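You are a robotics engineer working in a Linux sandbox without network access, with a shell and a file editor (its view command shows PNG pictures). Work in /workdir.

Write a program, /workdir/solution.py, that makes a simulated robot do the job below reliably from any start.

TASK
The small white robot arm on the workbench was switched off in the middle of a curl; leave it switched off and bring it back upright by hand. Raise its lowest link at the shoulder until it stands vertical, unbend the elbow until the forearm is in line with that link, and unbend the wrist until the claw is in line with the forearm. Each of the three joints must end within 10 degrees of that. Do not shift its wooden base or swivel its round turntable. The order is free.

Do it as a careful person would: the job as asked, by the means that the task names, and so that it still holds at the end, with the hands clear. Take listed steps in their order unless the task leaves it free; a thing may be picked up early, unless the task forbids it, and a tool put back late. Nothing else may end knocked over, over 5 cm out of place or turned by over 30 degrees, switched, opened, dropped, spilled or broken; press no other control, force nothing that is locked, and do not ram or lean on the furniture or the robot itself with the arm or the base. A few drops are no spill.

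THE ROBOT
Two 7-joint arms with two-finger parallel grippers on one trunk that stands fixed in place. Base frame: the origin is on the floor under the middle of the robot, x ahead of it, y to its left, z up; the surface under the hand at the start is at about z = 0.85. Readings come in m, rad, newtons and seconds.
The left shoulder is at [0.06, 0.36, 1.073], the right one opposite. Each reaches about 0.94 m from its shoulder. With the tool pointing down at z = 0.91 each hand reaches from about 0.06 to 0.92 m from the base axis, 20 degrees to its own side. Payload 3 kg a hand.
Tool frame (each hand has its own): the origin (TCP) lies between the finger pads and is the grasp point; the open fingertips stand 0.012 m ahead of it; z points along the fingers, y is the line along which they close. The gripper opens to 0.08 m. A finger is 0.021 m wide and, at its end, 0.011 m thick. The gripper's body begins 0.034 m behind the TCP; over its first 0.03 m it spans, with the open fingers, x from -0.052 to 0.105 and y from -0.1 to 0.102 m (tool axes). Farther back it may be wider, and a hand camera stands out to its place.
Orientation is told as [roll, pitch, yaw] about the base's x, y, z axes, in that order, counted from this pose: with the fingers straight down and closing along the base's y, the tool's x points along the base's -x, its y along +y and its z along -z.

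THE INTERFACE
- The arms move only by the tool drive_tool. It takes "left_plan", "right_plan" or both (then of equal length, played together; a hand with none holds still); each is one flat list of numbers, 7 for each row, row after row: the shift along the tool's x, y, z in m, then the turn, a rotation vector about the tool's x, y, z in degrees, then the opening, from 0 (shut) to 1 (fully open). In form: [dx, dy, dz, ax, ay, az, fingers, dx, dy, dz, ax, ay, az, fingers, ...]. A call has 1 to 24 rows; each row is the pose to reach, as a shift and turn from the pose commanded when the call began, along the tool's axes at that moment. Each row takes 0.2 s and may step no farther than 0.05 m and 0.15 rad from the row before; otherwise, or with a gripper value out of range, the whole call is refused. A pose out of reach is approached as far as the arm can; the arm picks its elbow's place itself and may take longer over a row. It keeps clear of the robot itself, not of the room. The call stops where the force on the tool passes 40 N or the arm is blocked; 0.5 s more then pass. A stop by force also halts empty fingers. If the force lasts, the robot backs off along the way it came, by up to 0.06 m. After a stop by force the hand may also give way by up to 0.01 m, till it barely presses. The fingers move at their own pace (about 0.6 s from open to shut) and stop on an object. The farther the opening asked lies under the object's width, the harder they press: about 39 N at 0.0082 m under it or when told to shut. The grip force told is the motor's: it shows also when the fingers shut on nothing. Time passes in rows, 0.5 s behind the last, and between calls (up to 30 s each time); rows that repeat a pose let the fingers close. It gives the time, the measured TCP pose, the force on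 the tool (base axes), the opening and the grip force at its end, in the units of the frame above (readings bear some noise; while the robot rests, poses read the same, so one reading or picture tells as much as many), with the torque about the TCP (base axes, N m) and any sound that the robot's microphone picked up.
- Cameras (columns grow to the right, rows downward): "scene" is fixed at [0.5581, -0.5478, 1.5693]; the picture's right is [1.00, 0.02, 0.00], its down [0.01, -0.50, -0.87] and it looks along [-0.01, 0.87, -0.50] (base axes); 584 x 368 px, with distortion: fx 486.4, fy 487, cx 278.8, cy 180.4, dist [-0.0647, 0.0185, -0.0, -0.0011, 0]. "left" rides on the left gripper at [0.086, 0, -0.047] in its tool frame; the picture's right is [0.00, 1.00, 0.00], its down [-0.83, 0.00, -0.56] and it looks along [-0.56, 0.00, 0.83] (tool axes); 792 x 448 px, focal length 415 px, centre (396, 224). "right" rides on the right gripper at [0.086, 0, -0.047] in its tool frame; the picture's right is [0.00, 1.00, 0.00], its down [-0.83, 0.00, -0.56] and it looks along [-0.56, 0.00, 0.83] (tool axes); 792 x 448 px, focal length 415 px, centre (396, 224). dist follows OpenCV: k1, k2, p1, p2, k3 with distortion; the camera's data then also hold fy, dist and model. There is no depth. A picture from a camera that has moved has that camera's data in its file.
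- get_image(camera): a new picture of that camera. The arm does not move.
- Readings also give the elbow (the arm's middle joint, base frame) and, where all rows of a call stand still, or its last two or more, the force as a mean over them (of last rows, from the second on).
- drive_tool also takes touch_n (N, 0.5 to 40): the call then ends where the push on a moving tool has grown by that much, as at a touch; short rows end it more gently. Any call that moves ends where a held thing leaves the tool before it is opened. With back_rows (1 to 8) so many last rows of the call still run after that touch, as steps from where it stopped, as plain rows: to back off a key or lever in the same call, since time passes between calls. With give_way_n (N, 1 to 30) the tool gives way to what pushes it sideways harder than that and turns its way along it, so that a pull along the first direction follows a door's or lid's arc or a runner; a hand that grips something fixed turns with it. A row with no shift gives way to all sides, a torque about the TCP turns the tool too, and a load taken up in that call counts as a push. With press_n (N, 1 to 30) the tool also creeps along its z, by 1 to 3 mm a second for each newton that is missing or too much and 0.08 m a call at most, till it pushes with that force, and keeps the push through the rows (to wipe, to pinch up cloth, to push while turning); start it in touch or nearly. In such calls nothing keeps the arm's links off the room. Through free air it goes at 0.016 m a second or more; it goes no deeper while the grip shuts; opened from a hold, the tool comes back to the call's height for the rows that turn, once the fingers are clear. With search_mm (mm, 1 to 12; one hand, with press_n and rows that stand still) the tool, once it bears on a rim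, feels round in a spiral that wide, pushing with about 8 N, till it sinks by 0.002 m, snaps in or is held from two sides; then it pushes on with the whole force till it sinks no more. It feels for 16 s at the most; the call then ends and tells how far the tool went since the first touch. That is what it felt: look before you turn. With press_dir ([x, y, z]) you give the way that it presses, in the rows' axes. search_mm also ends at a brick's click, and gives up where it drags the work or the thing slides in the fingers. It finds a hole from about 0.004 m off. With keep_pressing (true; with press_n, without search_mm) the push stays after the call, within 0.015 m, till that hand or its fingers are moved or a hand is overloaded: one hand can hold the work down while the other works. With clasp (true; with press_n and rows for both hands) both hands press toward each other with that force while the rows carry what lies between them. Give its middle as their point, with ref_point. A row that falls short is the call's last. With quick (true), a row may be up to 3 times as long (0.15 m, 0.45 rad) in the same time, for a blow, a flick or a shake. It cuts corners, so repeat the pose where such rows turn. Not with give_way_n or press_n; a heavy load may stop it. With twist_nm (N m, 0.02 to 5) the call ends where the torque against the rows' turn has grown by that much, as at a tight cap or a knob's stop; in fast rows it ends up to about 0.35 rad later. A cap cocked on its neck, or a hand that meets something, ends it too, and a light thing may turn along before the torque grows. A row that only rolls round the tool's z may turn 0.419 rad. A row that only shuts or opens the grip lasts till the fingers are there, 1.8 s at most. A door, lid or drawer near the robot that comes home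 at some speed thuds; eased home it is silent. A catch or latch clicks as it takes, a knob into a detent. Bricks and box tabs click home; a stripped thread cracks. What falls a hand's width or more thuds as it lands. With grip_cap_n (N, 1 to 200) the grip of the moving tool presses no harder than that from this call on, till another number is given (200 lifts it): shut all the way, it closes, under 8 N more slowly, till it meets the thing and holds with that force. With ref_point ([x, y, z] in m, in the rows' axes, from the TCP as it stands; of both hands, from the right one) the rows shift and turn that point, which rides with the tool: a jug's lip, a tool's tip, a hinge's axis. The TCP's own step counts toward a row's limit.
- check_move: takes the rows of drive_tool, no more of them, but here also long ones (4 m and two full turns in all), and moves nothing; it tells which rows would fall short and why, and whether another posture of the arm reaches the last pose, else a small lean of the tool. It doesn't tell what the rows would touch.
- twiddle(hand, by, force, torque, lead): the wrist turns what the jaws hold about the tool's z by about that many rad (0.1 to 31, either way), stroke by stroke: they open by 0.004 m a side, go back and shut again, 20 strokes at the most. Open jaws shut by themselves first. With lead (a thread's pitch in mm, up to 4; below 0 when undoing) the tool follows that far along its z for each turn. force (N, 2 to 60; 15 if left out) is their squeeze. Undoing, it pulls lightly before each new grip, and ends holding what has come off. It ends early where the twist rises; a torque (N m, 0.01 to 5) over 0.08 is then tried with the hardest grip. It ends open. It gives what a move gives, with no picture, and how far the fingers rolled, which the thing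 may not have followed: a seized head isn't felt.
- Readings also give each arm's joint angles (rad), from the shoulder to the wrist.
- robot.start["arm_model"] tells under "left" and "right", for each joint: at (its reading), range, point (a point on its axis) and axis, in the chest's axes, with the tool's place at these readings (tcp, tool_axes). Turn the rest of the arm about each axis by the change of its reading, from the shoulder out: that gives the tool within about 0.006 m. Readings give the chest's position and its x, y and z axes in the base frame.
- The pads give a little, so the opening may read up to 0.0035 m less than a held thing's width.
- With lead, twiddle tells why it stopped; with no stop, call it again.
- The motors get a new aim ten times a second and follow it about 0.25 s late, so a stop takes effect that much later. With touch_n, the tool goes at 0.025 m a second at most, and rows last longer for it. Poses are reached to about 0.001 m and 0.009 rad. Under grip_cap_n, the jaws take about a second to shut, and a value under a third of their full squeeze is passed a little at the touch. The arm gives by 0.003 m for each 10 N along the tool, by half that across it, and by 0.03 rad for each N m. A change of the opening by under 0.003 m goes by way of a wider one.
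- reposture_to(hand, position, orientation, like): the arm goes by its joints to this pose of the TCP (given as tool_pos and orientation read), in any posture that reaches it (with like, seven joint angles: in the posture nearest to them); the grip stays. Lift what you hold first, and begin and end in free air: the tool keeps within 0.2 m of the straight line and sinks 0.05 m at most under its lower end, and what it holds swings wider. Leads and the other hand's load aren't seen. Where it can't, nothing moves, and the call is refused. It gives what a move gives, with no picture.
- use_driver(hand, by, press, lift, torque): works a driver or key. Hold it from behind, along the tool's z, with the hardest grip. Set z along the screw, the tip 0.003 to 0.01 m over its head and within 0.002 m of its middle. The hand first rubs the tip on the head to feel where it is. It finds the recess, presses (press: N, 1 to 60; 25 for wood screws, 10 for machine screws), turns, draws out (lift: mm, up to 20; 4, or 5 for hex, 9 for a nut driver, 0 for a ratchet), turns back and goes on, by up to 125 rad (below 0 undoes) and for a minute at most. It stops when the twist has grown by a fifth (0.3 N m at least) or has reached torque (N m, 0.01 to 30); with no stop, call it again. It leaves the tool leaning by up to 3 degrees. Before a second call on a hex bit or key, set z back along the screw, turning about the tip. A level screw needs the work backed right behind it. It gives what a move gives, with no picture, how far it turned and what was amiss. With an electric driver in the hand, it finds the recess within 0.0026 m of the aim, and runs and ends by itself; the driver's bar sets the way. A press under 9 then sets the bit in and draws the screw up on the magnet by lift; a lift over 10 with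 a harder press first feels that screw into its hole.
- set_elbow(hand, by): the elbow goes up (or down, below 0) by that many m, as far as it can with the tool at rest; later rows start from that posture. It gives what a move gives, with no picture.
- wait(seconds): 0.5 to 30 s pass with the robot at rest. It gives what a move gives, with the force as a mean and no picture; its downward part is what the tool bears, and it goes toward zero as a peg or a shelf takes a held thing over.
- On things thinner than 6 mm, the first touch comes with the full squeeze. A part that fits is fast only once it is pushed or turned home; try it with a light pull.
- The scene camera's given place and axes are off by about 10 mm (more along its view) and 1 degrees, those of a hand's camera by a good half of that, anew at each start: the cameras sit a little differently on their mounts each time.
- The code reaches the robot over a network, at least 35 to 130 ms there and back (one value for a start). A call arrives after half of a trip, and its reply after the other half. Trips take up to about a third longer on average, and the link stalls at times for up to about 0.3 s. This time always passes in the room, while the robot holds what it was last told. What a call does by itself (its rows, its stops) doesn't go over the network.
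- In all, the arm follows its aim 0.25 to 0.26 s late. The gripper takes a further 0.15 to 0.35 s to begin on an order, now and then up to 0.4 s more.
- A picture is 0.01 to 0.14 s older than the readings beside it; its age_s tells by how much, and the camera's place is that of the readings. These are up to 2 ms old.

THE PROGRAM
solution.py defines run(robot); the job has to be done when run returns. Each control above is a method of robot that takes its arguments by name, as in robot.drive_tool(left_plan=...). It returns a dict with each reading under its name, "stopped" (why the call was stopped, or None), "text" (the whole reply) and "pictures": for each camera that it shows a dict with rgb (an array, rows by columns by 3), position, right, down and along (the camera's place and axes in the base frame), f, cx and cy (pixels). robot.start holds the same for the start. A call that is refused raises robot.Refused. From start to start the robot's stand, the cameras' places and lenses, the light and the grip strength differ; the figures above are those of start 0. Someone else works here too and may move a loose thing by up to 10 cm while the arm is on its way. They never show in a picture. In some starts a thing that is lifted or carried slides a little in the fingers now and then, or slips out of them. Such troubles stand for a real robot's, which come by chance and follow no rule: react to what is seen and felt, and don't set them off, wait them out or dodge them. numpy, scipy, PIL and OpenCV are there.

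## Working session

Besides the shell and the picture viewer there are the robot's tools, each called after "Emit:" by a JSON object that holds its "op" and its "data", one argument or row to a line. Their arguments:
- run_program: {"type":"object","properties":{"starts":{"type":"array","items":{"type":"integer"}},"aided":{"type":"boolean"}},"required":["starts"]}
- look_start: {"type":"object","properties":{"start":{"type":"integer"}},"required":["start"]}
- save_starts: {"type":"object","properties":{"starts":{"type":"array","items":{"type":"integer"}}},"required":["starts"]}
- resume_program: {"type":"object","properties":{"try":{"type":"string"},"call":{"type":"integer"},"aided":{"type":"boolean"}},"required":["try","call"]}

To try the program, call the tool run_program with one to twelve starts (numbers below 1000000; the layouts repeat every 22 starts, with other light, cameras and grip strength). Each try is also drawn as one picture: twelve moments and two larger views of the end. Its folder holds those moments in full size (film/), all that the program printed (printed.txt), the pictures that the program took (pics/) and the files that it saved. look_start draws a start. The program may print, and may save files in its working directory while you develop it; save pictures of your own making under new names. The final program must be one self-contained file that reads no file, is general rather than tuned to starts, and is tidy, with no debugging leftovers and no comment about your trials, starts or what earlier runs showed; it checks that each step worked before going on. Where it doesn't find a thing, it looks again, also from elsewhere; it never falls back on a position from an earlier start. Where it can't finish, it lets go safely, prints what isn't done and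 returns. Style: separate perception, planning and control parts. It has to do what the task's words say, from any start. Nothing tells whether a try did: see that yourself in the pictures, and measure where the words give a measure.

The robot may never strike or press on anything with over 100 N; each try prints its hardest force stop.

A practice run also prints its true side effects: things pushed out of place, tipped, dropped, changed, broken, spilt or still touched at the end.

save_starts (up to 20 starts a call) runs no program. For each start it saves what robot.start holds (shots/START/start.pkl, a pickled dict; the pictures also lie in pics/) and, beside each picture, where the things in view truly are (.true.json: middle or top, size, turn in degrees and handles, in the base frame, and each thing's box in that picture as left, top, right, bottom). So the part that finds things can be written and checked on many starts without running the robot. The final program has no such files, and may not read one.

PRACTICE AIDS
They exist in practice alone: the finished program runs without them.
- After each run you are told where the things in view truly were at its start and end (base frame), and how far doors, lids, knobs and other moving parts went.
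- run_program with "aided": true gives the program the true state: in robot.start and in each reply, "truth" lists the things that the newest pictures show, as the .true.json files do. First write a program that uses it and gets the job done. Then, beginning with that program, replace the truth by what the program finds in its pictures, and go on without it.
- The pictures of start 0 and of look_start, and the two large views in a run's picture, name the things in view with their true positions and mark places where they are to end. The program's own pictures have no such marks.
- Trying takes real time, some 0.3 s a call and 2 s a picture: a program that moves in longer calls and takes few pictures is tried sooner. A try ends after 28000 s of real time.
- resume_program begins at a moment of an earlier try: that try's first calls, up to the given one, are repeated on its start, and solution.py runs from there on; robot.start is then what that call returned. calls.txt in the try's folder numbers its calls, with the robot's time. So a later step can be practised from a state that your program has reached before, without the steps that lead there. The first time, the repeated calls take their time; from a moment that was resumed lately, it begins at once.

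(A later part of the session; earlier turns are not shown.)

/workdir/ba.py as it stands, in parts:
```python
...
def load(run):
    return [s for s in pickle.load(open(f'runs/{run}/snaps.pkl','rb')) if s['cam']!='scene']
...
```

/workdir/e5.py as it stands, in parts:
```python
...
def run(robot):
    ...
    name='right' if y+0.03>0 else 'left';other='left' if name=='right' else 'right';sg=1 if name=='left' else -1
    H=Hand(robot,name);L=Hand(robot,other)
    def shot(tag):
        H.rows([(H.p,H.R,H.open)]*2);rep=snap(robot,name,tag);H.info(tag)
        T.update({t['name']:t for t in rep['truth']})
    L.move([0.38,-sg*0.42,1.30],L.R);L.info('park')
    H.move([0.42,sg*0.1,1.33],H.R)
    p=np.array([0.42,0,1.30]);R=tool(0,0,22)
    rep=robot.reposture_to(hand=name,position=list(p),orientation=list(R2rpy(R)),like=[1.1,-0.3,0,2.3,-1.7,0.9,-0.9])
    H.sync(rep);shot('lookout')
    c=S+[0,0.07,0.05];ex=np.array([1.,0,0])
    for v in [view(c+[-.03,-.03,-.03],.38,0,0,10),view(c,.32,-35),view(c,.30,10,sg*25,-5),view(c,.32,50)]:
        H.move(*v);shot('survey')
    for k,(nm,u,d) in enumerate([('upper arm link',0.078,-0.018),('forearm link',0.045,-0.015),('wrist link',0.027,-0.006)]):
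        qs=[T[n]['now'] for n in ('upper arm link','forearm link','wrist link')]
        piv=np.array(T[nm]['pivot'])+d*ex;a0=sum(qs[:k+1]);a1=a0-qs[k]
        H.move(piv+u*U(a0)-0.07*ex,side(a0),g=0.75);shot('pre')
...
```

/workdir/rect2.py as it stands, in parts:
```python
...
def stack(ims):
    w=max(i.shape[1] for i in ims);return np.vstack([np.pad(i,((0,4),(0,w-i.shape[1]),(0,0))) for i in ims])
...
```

```bash
cd /workdir; grep -n "stopped" runs/007_start4/printed.txt | cut -c1-900; head -7 runs/007_start4/printed.txt | cut -c1-190;  head -7 runs/007_start6/printed.txt | cut -c1-190; python3 - <<'E'
import cv2,numpy as np,pickle
S=pickle.load(open('runs/007_start9/snaps.pkl','rb'))
ims=[cv2.resize(s['pic']['rgb'][:,:,::-1],None,fx=.6,fy=.6,interpolation=cv2.INTER_AREA) for s in S]
print(len(ims));ims.append(ims[0]*0)
cv2.imwrite('v/a.jpg',np.vstack([np.hstack(ims[i:i+3]) for i in range(0,15,3)]))
E
```

```text
8:{'stopped': None, 'text': 'every row is in reach', 'every row is in reach': '', 'pictures': {}}
9:{'stopped': None, 'text': 'left hand would fall short: row 3 (row 3: the arm is stretched; short by 0.384 m and 0.0 rad; no clear posture reaches the last pose from here)', 'left hand would fall short': 'row 3 (row 3: the arm is stretched; short by 0.384 m and 0.0 rad; no clear posture reaches the last pose from here)', 'pictures': {}}
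park t 2.4 p [0.3802, -0.4186, 1.2993] err [ 0.2  1.4 -0.7] [0. 0. 0.] F [0.7, -0.2, 0.3] T [0.02, -0.01, -0.02] w 0.0801 0.0 q [ 0.02 -0.68 -0.12  2.1  -0.08  1.71 -0.09]
lookout t 7.9 p [0.42, 0.0, 1.3] err [0.  0.1 0. ] [-0.1  0.1  0. ] F [-0.4, 0.5, 0.2] T [0.0, -0.02, 0.03] w 0.08 0.0 q [ 1.46 -0.52 -0.33  2.28 -1.41  1.15 -1.49]
survey t 10.6 p [0.3969, -0.0673, 1.1392] err [-2.3  2.7  1.9] [0.1 0.3 0.1] F [0.9, -0.4, 0.5] T [-0.01, 0.02, 0.01] w 0.08 0.0 q [ 1.45 -0.17 -0.25  2.39 -1.68  1.2  -0.93]
survey t 13.3 p [0.4532, -0.092, 1.0718] err [ 0.7  2.  -0.3] [-0.   0.1  0.3] F [0.4, 0.5, -0.3] T [-0.01, 0.02, -0.01] w 0.08 0.0 q [ 1.39  0.14 -0.26  2.28 -1.89  1.26 -1.28]
survey t 16.4 p [0.4763, -0.1135, 1.0583] err [ 0.3  1.1 -0.5] [ 0.2  0.2 -0.2] F [-0.7, -0.8, -0.5] T [0.0, -0.02, -0.02] w 0.08 0.1 q [ 1.42  0.48 -0.26  1.9  -1.51  1.59 -0.61]
survey t 19.5 p [0.4514, 0.032, 1.0551] err [-1.1 -0.1 -0.4] [0.2 0.3 0.1] F [0.0, 0.7, 0.2] T [0.02, 0.0, -0.02] w 0.08 0.1 q [ 1.32 -0.12 -0.32  2.63 -2.07  1.27  0.31]
pre t 22.1 p [0.583, -0.0638, 1.0086] err [ 1.   1.5 -0.3] [-0.1 -0.   0.1] F [0.0, 0.0, -0.6] T [0.02, -0.02, 0.01] w 0.06 0.0 q [ 1.25  0.41 -0.4   2.09 -2.08  1.06  0.13]
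park t 1.8 p [0.3789, 0.4203, 1.2993] err [-1.1  0.3 -0.7] [ 0.  -0.1  0. ] F [0.8, -0.6, 0.0] T [0.0, -0.01, -0.01] w 0.0799 0.1 q [-0.04 -0.68 -0.09  2.11 -0.06  1.71 -0.12]
lookout t 7.2 p [0.42, -0.0001, 1.3] err [ 0.3 -0.3  0.2] [ 0.1 -0.1 -0.1] F [0.0, -0.3, -0.1] T [0.01, -0.03, 0.03] w 0.0799 0.0 q [ 1.46 -0.51 -0.33  2.28 -1.41  1.15 -1.5 ]
survey t 9.7 p [0.3994, 0.031, 1.1383] err [0.2 1.  1. ] [0.2 0.1 0. ] F [0.8, 0.2, -0.1] T [-0.01, 0.01, 0.02] w 0.0799 0.2 q [ 1.42 -0.26 -0.26  2.5  -1.73  1.19 -0.92]
survey t 12.4 p [0.4523, 0.0063, 1.0719] err [-0.2  0.3 -0.2] [ 0.2 -0.   0.1] F [0.8, 0.0, 0.4] T [0.01, 0.03, -0.01] w 0.0799 0.2 q [ 1.34 -0.06 -0.3   2.53 -2.01  1.26  0.01]
survey t 15.5 p [0.4886, 0.1607, 1.0608] err [0.4 0.  2. ] [0.3 0.2 0.1] F [0.2, -0.3, -0.2] T [0.02, -0.01, 0.01] w 0.0799 0.0 q [ 1.43  0.6  -0.27  1.7  -1.48  1.57 -1.03]
survey t 18.4 p [0.4525, 0.1322, 1.0554] err [ 0.   0.1 -0.1] [-0.  -0.  -0.2] F [0.2, 0.5, -0.3] T [0.02, 0.0, 0.0] w 0.0799 0.1 q [ 1.44  0.27 -0.29  2.16 -1.84  1.25 -1.54]
pre t 21.0 p [0.5819, 0.0355, 1.0091] err [-0.1  0.8  0.2] [ 0.2  0.1 -0.1] F [-0.3, 0.7, -0.4] T [0.0, -0.03, 0.02] w 0.0599 0.0 q [ 1.26  0.36 -0.44  2.17 -2.13  1.06 -1.05]
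14
```

View /workdir/v/a.jpg

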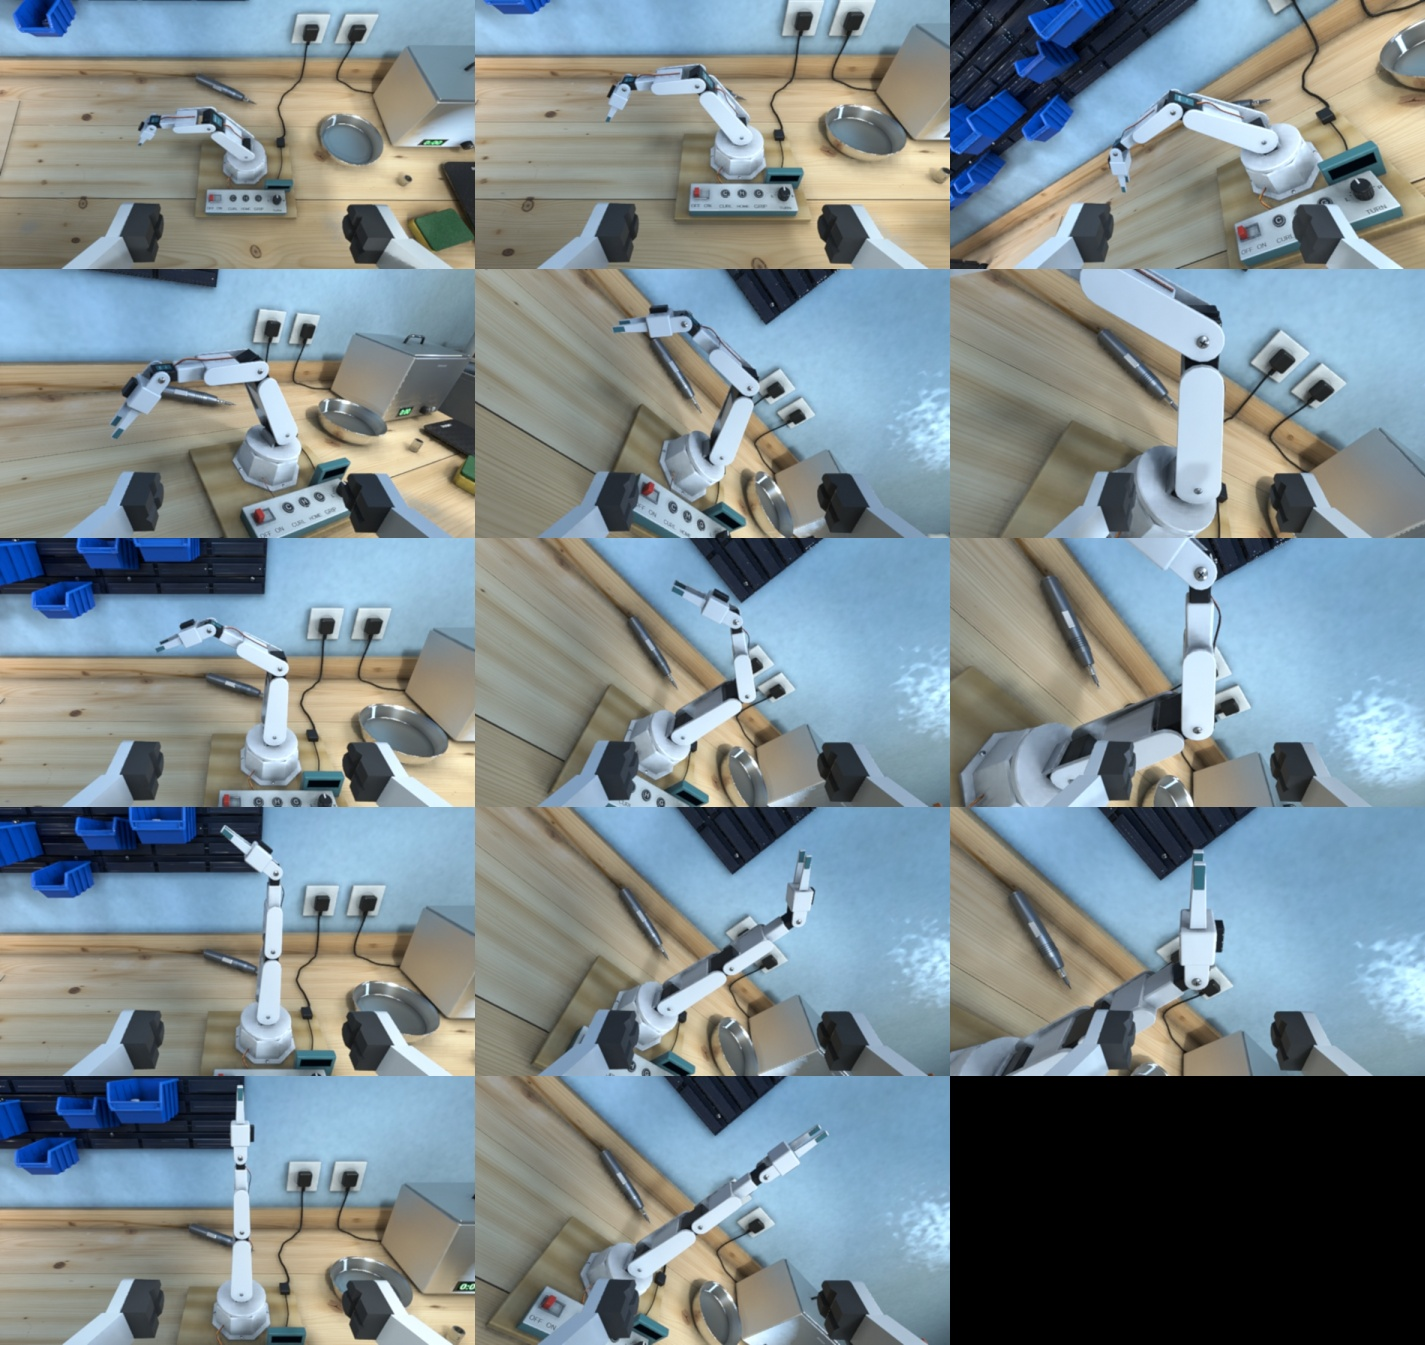

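```bash
cd /workdir; mkdir -p src; cat > src/0_head.py <<'E'
"""Straighten the switched-off little robot arm by hand.

One hand looks at the little arm from the side and fits a solid model to its
pictures.  It then pinches each link in turn and leads it round its joint,
steering by the wrist force so that the light base is not pushed along.
"""
from dataclasses import dataclass
from itertools import product
import warnings

import cv2
import numpy as np
from scipy.optimize import least_squares
from scipy.spatial import ConvexHull
from scipy.spatial.transform import Rotation

MM = 1e-3
DEG = np.pi / 180
UP = np.array([0.0, 0.0, 1.0])
BENCH_Z = 0.85


class Trouble(Exception):
    """A step did not work."""


def turn(axes, *angles):
    """Rotation matrix for turns about the named axes, each carried by the one before."""
    return Rotation.from_euler(axes.upper(), angles if len(angles) > 1 else angles[0]).as_matrix()


def unit(vectors):
    return vectors / np.maximum(np.linalg.norm(vectors, axis=-1, keepdims=True), 1e-12)


E
cat > src/1_model.py <<'E'
# ---------------------------------------------------------------------------
# The little arm's shape.  Each body has x along the joint axes (away from the
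# control panel), y the way the arm curls and z along the link.
# ---------------------------------------------------------------------------

BASE, TURNTABLE, UPPER_ARM, FOREARM, CLAW = range(5)
LINKS = (UPPER_ARM, FOREARM, CLAW)
JOINT_NAMES = ("shoulder", "elbow", "wrist")
JOINT_RANGES = np.radians([(-90, 90), (-75, 105), (-90, 90)])
SHOULDER_HEIGHT = 95 * MM
LINK_LENGTHS = np.array([120, 105, 74]) * MM
WHITE, DARK, TEAL = range(3)

# The control panel in the base's axes, in mm.
PANEL_X, PANEL_Y, PANEL_TOP = (-120, -72), (-85, 85), 34
PANEL_BUTTONS = ((-91, 27, 8, 35), (-91, 0, 8, 35), (-91, -27, 8, 35), (-97, -65, 9, 50))
PANEL_SWITCH = ((-98, -85), (68, 78))


def block(x, y, z):
    return np.array(list(product(x, y, z)), float)


def drum(x, y, radii, heights, sides):
    angles = (np.arange(sides) + 0.5) * 2 * np.pi / sides
    return np.array([(x + r * np.cos(a), y + r * np.sin(a), z)
                     for r, z in zip(radii, heights) for a in angles])


def cheek(x, root_radius, length, end_radius):
    """A link's side plate, round at both ends."""
    arc = np.linspace(0, np.pi, 9)
    outline = [(root_radius * np.cos(a), -root_radius * np.sin(a)) for a in arc]
    outline += [(end_radius * np.cos(a), length + end_radius * np.sin(a)) for a in arc]
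    return np.array([(side, y, z) for side in x for y, z in outline])


def finger(x):
    return np.vstack([block(x, (-4.5, 4.5), (38,)), block(x, (-3, 3), (74,))])


def both_sides(body, shade, corners):
    return [(body, shade, corners), (body, shade, corners * (-1, 1, 1))]


# Convex parts as (body, shade, corners in mm).
PARTS = [
    (BASE, TEAL, block(PANEL_X, PANEL_Y, (12, PANEL_TOP - 1))),
    (BASE, WHITE, block(PANEL_X, PANEL_Y, (PANEL_TOP - 1, PANEL_TOP))),
    (BASE, TEAL, block((-72, -59), (-100, -38), (12, 62))),
    *[(BASE, DARK, drum(x, y, (r, r), (PANEL_TOP, top), 12)) for x, y, r, top in PANEL_BUTTONS],
    (BASE, WHITE, drum(0, 0, (55.5, 55.5), (12, 16), 8)),
    (BASE, WHITE, drum(0, 0, (49, 44), (16, 60), 8)),
    (TURNTABLE, WHITE, drum(0, 0, (42, 42), (60, 68), 24)),
    (TURNTABLE, DARK, block((-17, 17), (-10, 10), (72, 112))),
    *both_sides(UPPER_ARM, WHITE, cheek((19.5, 23.5), 17.5, 94.5, 12.5)),
    (UPPER_ARM, WHITE, block((-19.5, 19.5), (-10, 10), (33, 87))),
    (UPPER_ARM, DARK, block((-17, 17), (-10, 10), (91, 130))),
    *both_sides(FOREARM, WHITE, cheek((17.5, 20.5), 11.5, 54, 10.3)),
    (FOREARM, WHITE, block((-17.5, 17.5), (-9, 9), (22, 60))),
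    (FOREARM, WHITE, block((-10, 10), (-7, 7), (60, 87))),
    (FOREARM, DARK, block((-10, 10), (-6, 6), (87, 110))),
    *both_sides(CLAW, WHITE, cheek((11.5, 14.5), 8, 12, 8)),
    (CLAW, WHITE, block((-15.5, 15.5), (-10.5, 10.5), (14, 38))),
    (CLAW, DARK, block((-6, 6), (-15, -10.5), (17, 37))),
    *both_sides(CLAW, WHITE, finger((9, 13))),
]


@dataclass
class Figure:
    """Where the little arm stands and how it is bent, in the robot's base frame."""
    foot: np.ndarray
    yaw: float
    swivel: float
    bends: np.ndarray

    @classmethod
    def from_numbers(cls, numbers):
        return cls(np.array(numbers[:3]), numbers[3], numbers[4], np.array(numbers[5:8]))

    def numbers(self):
        return np.r_[self.foot, self.yaw, self.swivel, self.bends]

    def bent_to(self, bends):
        return Figure(self.foot, self.yaw, self.swivel, np.array(bends, float))

    @property
    def heading(self):
        """The direction of the joint axes about the vertical."""
        return self.yaw + self.swivel

    def frames(self):
        """Axes and origins of the five bodies."""
        axes = [turn("z", self.yaw), turn("z", self.heading)]
        origins = [self.foot, self.foot]
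        pivot = self.foot + SHOULDER_HEIGHT * UP
        for lean, length in zip(np.cumsum(self.bends), LINK_LENGTHS):
            axes.append(turn("zx", self.heading, -lean))
            origins.append(pivot)
            pivot = pivot + length * axes[-1][:, 2]
        return np.array(axes), np.array(origins)


class Solid:
    """The parts as half-spaces for casting rays, and as points along their edges."""

    def __init__(self, parts, spacing=2.5 * MM):
        self.bodies = np.array([body for body, _, _ in parts])
        self.shades = np.array([shade for _, shade, _ in parts])
        self.planes, samples = [], []
        for index, (_, _, corners) in enumerate(parts):
            hull = ConvexHull(corners * MM)
            normals = hull.equations[:, :3]
            self.planes.append(np.unique(hull.equations.round(7), axis=0))
            for face, neighbours in enumerate(hull.neighbors):
                for other in neighbours:
                    if other < face or normals[face] @ normals[other] > 0.99999:
                        continue
                    start, end = hull.points[np.intersect1d(*hull.simplices[[face, other]])]
                    count = max(1, round(np.linalg.norm(end - start) / spacing))
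                    samples += [(index, start + (end - start) * (k + 0.5) / count, unit(end - start),
                                 normals[face], normals[other]) for k in range(count)]
        self.part, self.point, self.tangent, self.face_a, self.face_b = map(np.array, zip(*samples))
        self.body = self.bodies[self.part]

    def first_hit(self, frames, eye, rays):
        """The part that each ray meets first (-1 for none), and how far away."""
        nearest, part = np.full(len(rays), np.inf), np.full(len(rays), -1)
        for index, (body, planes) in enumerate(zip(self.bodies, self.planes)):
            axes, origin = frames[0][body], frames[1][body]
            height = planes[:, :3] @ ((eye - origin) @ axes) + planes[:, 3]
            rate = rays @ axes @ planes[:, :3].T
            crossing = -height / np.where(np.abs(rate) < 1e-9, 1e-9, rate)
            enter = np.where(rate < 0, crossing, 0).max(axis=1)
            leave = np.where(rate >= 0, crossing, np.inf).min(axis=1)
            closer = (enter < leave) & (enter < nearest)
            nearest[closer], part[closer] = enter[closer], index
        return part, nearest


SOLID = Solid(PARTS)


E
cat > src/2_perception.py <<'E'
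# ---------------------------------------------------------------------------
# Perception
# ---------------------------------------------------------------------------

# How far a hand camera may sit off its given place (m) and axes (rad), and its focal length.
MOUNT_SPREAD = np.array([0.006, 0.006, 0.010, 0.011, 0.011, 0.011, 0.01])
NOMINAL_MOUNT = np.zeros(7)
MIN_PANEL_SCORE = 0.6
MIN_SUPPORT = 0.55
MIN_EDGE = 0.02


class View:
    """A hand camera's picture with the geometry to project into it."""

    def __init__(self, picture, finger_gap):
        rgb = np.asarray(picture["rgb"], np.float32)
        self.image = cv2.GaussianBlur(rgb / np.percentile(rgb.max(axis=2), 90), (0, 0), 0.7).astype(np.float32)
        self.position = np.array(picture["position"], float)
        self.axes = Rotation.from_matrix(
            np.column_stack([picture["right"], picture["down"], picture["along"]])).as_matrix()
        self.focal = picture["f"]
        self.centre = np.array([picture["cx"], picture["cy"]]) - 0.5
        self.finger_gap = finger_gap

    def camera(self, mount):
        return (self.position + self.axes @ mount[:3],
                self.axes @ Rotation.from_rotvec(mount[3:6]).as_matrix(),
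                self.focal * (1 + mount[6]))

    def project(self, points, mount):
        eye, axes, focal = self.camera(mount)
        local = (points - eye) @ axes
        return self.centre + focal * local[..., :2] / np.maximum(local[..., 2:], 1e-3)

    def rays(self, pixels, mount):
        _, axes, focal = self.camera(mount)
        return unit(np.column_stack([(pixels - self.centre) / focal, np.ones(len(pixels))]) @ axes.T)

    def shows(self, pixels):
        """Which pixels lie in the picture and clear of the hand's own fingers."""
        height, width = self.image.shape[:2]
        inside = np.all((pixels > 4) & (pixels < (width - 5, height - 5)), axis=-1)
        slope = (pixels - self.centre) / self.focal
        fingers = (slope[..., 1] > 0.22) & (np.abs(slope[..., 0]) > (self.finger_gap / 2 - 0.008) / 0.09)
        return inside & ~fingers

    def colours(self, pixels):
        """Colours at a two-dimensional array of pixels."""
        return cv2.remap(self.image, pixels.astype(np.float32), None, cv2.INTER_LINEAR,
                         borderMode=cv2.BORDER_REPLICATE)


def panel_features(colours):
    """Paleness (wood is dark in blue) and redness."""
    red, green, blue = np.moveaxis(colours + 0.1, -1, 0)
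    return np.dstack([np.log(blue), np.maximum(np.log(red / green) - 0.3, 0) * 2]).astype(np.float32)


def find_base(view, mount, pitch=1.5):
    """Find the control panel on a map of the bench; gives a straight Figure or None."""
    xs = np.arange(PANEL_X[0] - 4, PANEL_X[1] + 4, pitch)
    ys = np.arange(PANEL_Y[0] - 6, PANEL_Y[1] + 6, pitch)
    x, y = np.meshgrid(xs, ys, indexing="ij")

    def within(span_x, span_y):
        return (x > span_x[0]) & (x < span_x[1]) & (y > span_y[0]) & (y < span_y[1])

    drawing = np.full((*x.shape, 3), (0.4, 0.35, 0.25), np.float32)
    drawing[within(PANEL_X, PANEL_Y)] = 0.7
    drawing[within(*PANEL_SWITCH)] = (0.7, 0.2, 0.17)
    for button_x, button_y, radius, _ in PANEL_BUTTONS:
        drawing[np.hypot(x - button_x, y - button_y) < radius] = 0.2
    template = panel_features(cv2.GaussianBlur(drawing, (0, 0), 1.2))

    middle = np.array([0.62, 0.0, BENCH_Z + PANEL_TOP * MM])
    grid = np.stack(np.meshgrid(np.arange(-350, 350, pitch), np.arange(-500, 500, pitch), [0],
                                indexing="ij"), axis=-1)[:, :, 0] * MM

    def match(yaw):
        ground = middle + grid @ turn("z", yaw).T
        pixels = view.project(ground, mount)
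        seen = view.shows(pixels)
        features = panel_features(cv2.GaussianBlur(view.colours(pixels), (0, 0), 0.8))
        scores = cv2.matchTemplate(features, template, cv2.TM_CCOEFF_NORMED)
        coverage = cv2.matchTemplate(seen.astype(np.float32), np.ones(x.shape, np.float32), cv2.TM_CCORR)
        scores[coverage < 0.9 * x.size] = 0
        cell = np.unravel_index(np.argmax(scores), scores.shape)
        foot = ground[cell] - turn("z", yaw) @ (xs[0], ys[0], PANEL_TOP) * MM
        return scores[cell], yaw, foot

    _, rough_yaw, _ = max(map(match, np.arange(-60, 61, 5) * DEG), key=lambda m: m[0])
    score, yaw, foot = max(map(match, rough_yaw + np.arange(-3, 4) * DEG), key=lambda m: m[0])
    find_base.score = score
    return Figure(foot, yaw, 0.0, np.zeros(3)) if score > MIN_PANEL_SCORE else None


class Outline:
    """The model's edges that should stand out in a view."""

    def __init__(self, view, figure, mount, bodies=range(5)):
        axes, origins = frames = figure.frames()
        eye = view.camera(mount)[0]
        sight = SOLID.point - np.einsum("bi,bij->bj", eye - origins, axes)[SOLID.body]
        on_rim = np.sum(sight * SOLID.face_a, axis=1) * np.sum(sight * SOLID.face_b, axis=1) < 0
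        self.view, self.index = view, np.flatnonzero(on_rim & np.isin(SOLID.body, bodies))

        points = self.points(frames)
        pixels = view.project(points, mount)
        tangent = view.project(self.points(frames, SOLID.tangent * MM), mount) - pixels
        outward = view.project(self.points(frames, (SOLID.face_a + SOLID.face_b) * MM), mount) - pixels
        normals = unit(tangent)[:, ::-1] * (1, -1)
        normals *= np.sign(np.sum(normals * outward, axis=1))[:, None]

        part = SOLID.part[self.index]
        inner, _ = SOLID.first_hit(frames, eye, view.rays(pixels - normals, mount))
        outer, depth = SOLID.first_hit(frames, eye, view.rays(pixels + 2 * normals, mount))
        contrast = (outer < 0) | (SOLID.shades[outer] != SOLID.shades[part])
        uncovered = depth > np.linalg.norm(points - eye, axis=1) - 3 * MM
        keep = (inner == part) & contrast & uncovered & view.shows(pixels)
        self.index, self.pixels, self.normals = self.index[keep], pixels[keep], normals[keep]
        self.body, self.shade = SOLID.body[self.index], SOLID.shades[part[keep]]

    def points(self, frames, nudge=0):
        body, local = SOLID.body[self.index], (SOLID.point + nudge)[self.index]
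        return np.einsum("nij,nj->ni", frames[0][body], local) + frames[1][body]

    def edge_strength(self, pixels):
        """Colour step across the outline at pixels (one row per edge point)."""
        step = 0.8 * self.normals[:, None]
        change = self.view.colours(pixels - step) - self.view.colours(pixels + step)
        size = np.linalg.norm(change, axis=2)
        expected = np.where(self.shade[:, None] == WHITE, change.max(axis=2), -change.min(axis=2))
        return 0.3 * size + np.maximum(expected, 0)

    def best_shift(self, reach=36):
        """The shift in the picture that lays the whole outline best on edges."""
        steps = np.arange(-reach, reach + 1, 2.0)
        shifts = np.array(list(product(steps, steps)))
        strength = self.edge_strength(self.pixels[:, None] + shifts)
        return shifts[np.argmax(np.mean(strength / (strength + 0.15), axis=0))]

    def snap(self, reach, shift=0):
        """Look across each edge point for the picture's edge; sets target and found."""
        offsets = np.arange(-reach - 0.5, reach + 0.6, 0.5)
        start = self.pixels + shift
        strength = self.edge_strength(start[:, None] + offsets[:, None] * self.normals[:, None])
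        before, here, after = strength[:, :-2], strength[:, 1:-1], strength[:, 2:]
        merit = here * ((here >= before) & (here > after)) * np.exp(-0.7 * (offsets[1:-1] / reach) ** 2)
        peak = np.arange(len(start)), np.argmax(merit, axis=1)
        curve = np.maximum(2 * here[peak] - before[peak] - after[peak], 1e-6)
        self.offset = offsets[1:-1][peak[1]] + 0.25 * np.clip((after[peak] - before[peak]) / curve, -1, 1)
        self.target = start + self.offset[:, None] * self.normals
        self.found = merit[peak] > MIN_EDGE

    def misfit(self, frames, mount):
        error = self.view.project(self.points(frames), mount) - self.target
        return np.sum(error * self.normals, axis=1)[self.found]


def fit(views, figure, mount, spread, mount_spread=None, bodies=range(5), align=False):
    """Fit figure and mount to the views' edges, trusting them within the given spreads."""
    prior = np.r_[figure.numbers(), mount]
    spread = np.r_[spread, np.zeros(7) if mount_spread is None else mount_spread]
    free = spread > 0

    def unpack(change):
        numbers = prior.copy()
        numbers[free] += change * spread[free]
        return Figure.from_numbers(numbers), numbers[8:]

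    change = np.zeros(free.sum())
    for round_, reach in enumerate((7, 7, 5, 3, 2, 2)):
        outlines = [Outline(view, *unpack(change), bodies) for view in views]
        outlines = [outline for outline in outlines if len(outline.index)]
        for outline in outlines:
            outline.snap(reach, outline.best_shift() if align and round_ == 0 else 0)

        def residuals(trial):
            trial_figure, trial_mount = unpack(trial)
            frames = trial_figure.frames()
            errors = np.concatenate([[]] + [outline.misfit(frames, trial_mount) for outline in outlines])
            scale = np.inf if align and round_ == 0 else reach / 3
            return np.r_[errors / (1 + (errors / scale) ** 2) ** 0.35, 2 * trial]

        change = least_squares(residuals, change, method="lm", max_nfev=15 * (len(change) + 1)).x
    return unpack(change)


def support(views, figure, mount):
    """For each body, the share of its outline that lies on an edge of the pictures."""
    hits, totals = np.zeros(5), np.zeros(5)
    for view in views:
        outline = Outline(view, figure, mount)
        if len(outline.index):
            slack = max(1.2, 0.9 * MM * view.focal / np.linalg.norm(outline.points(figure.frames()) - view.position, axis=1).mean())
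            outline.snap(4 * slack)
            hits += np.bincount(outline.body, outline.found & (np.abs(outline.offset) < slack), 5)
            totals += np.bincount(outline.body, minlength=5)
    return np.where(totals >= 15, hits / np.maximum(totals, 1), np.nan)


E
cat > devlib.py <<'E'
import pickle,glob,time,sys
for f in sorted(glob.glob('/workdir/src/[0-2]_*.py')): exec(open(f).read())
np.set_printoptions(precision=2,suppress=True,linewidth=170)
def truefig(T):
    u=T['upper arm link'];p=np.array(u['pivot']);sw=T.get('arm turntable',{'now':0})['now']*DEG
    return Figure(p-[0,0,.095],0.,sw,np.radians([T[n]['now'] for n in ('upper arm link','forearm link','wrist link')]))
def loadrun(run):
    out=[];T={}
    for s in pickle.load(open(f'/workdir/runs/{run}/snaps.pkl','rb')):
        T.update({t['name']:t for t in s['rep']['truth']})
        v=View(s['pic'],s['rep'][s['cam']+'_gripper_width']);v.tag=s['tag'];v.rgb=s['pic']['rgb'];v.truth=truefig(T);out.append(v)
    return out
def overlay(v,fig,mount,sc=3,crop=True):
    o=Outline(v,fig,mount);o.snap(3)
    im=cv2.resize(v.rgb[:,:,::-1],None,fx=sc,fy=sc,interpolation=cv2.INTER_CUBIC)
    for p,f,d in zip(o.pixels,o.found,o.offset):
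        cv2.circle(im,tuple(int(a) for a in np.round(((p+.5)*sc-.5)*16)),18,(0,255,0) if f and abs(d)<1.2 else (0,0,255),-1,cv2.LINE_AA,4)
    if crop:
        lo=np.maximum((o.pixels.min(0)-12)*sc,0).astype(int);hi=((o.pixels.max(0)+12)*sc).astype(int);im=im[lo[1]:hi[1],lo[0]:hi[0]]
    return im
def tile(ims,n):
    h=max(i.shape[0] for i in ims);w=max(i.shape[1] for i in ims)
    ims=[np.pad(i,((0,h-i.shape[0]),(0,w-i.shape[1]),(0,0))) for i in ims];ims+=[ims[0]*0]*(-len(ims)%n)
    return np.vstack([np.hstack(ims[i:i+n]) for i in range(0,len(ims),n)])
def err(f,t): d=f.numbers()-t.numbers();return np.r_[d[:3]*1000,np.degrees(d[3:])].round(1)
ALL=np.r_[.02,.02,.01,.1,.1,.2,.2,.2]
E
cat > p1.py <<'E'
from devlib import *
for run in ['007_start4','007_start6','007_start9','007_start11']:
    V=loadrun(run);t=time.time()
    for v in V[:2]:
        b=find_base(v,NOMINAL_MOUNT);print(run,'base',round(find_base.score,2),err(b,v.truth)[:4] if b else None)
    t1=time.time()
    f,m=fit(V[1:5],V[1].truth,NOMINAL_MOUNT,ALL,MOUNT_SPREAD,align=True)
    print(err(f,V[1].truth),m*1000,support(V[1:5],f,m),'%.1f %.1f'%(t1-t,time.time()-t1))
    if run=='007_start6': cv2.imwrite('v/a.jpg',tile([overlay(v,f,m,2) for v in V[1:6]],2))
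E
python3 p1.py
```

```text
Traceback (most recent call last):
  File "/workdir/p1.py", line 3, in <module>
    V=loadrun(run);t=time.time()
  File "/workdir/devlib.py", line 11, in loadrun
    v=View(s['pic'],s['rep'][s['cam']+'_gripper_width']);v.tag=s['tag'];v.rgb=s['pic']['rgb'];v.truth=truefig(T);out.append(v)
                    ~~~~~~~~^^^^^^^^^^^^^^^^^^^^^^^^^^^
KeyError: 'left_gripper_width'
```

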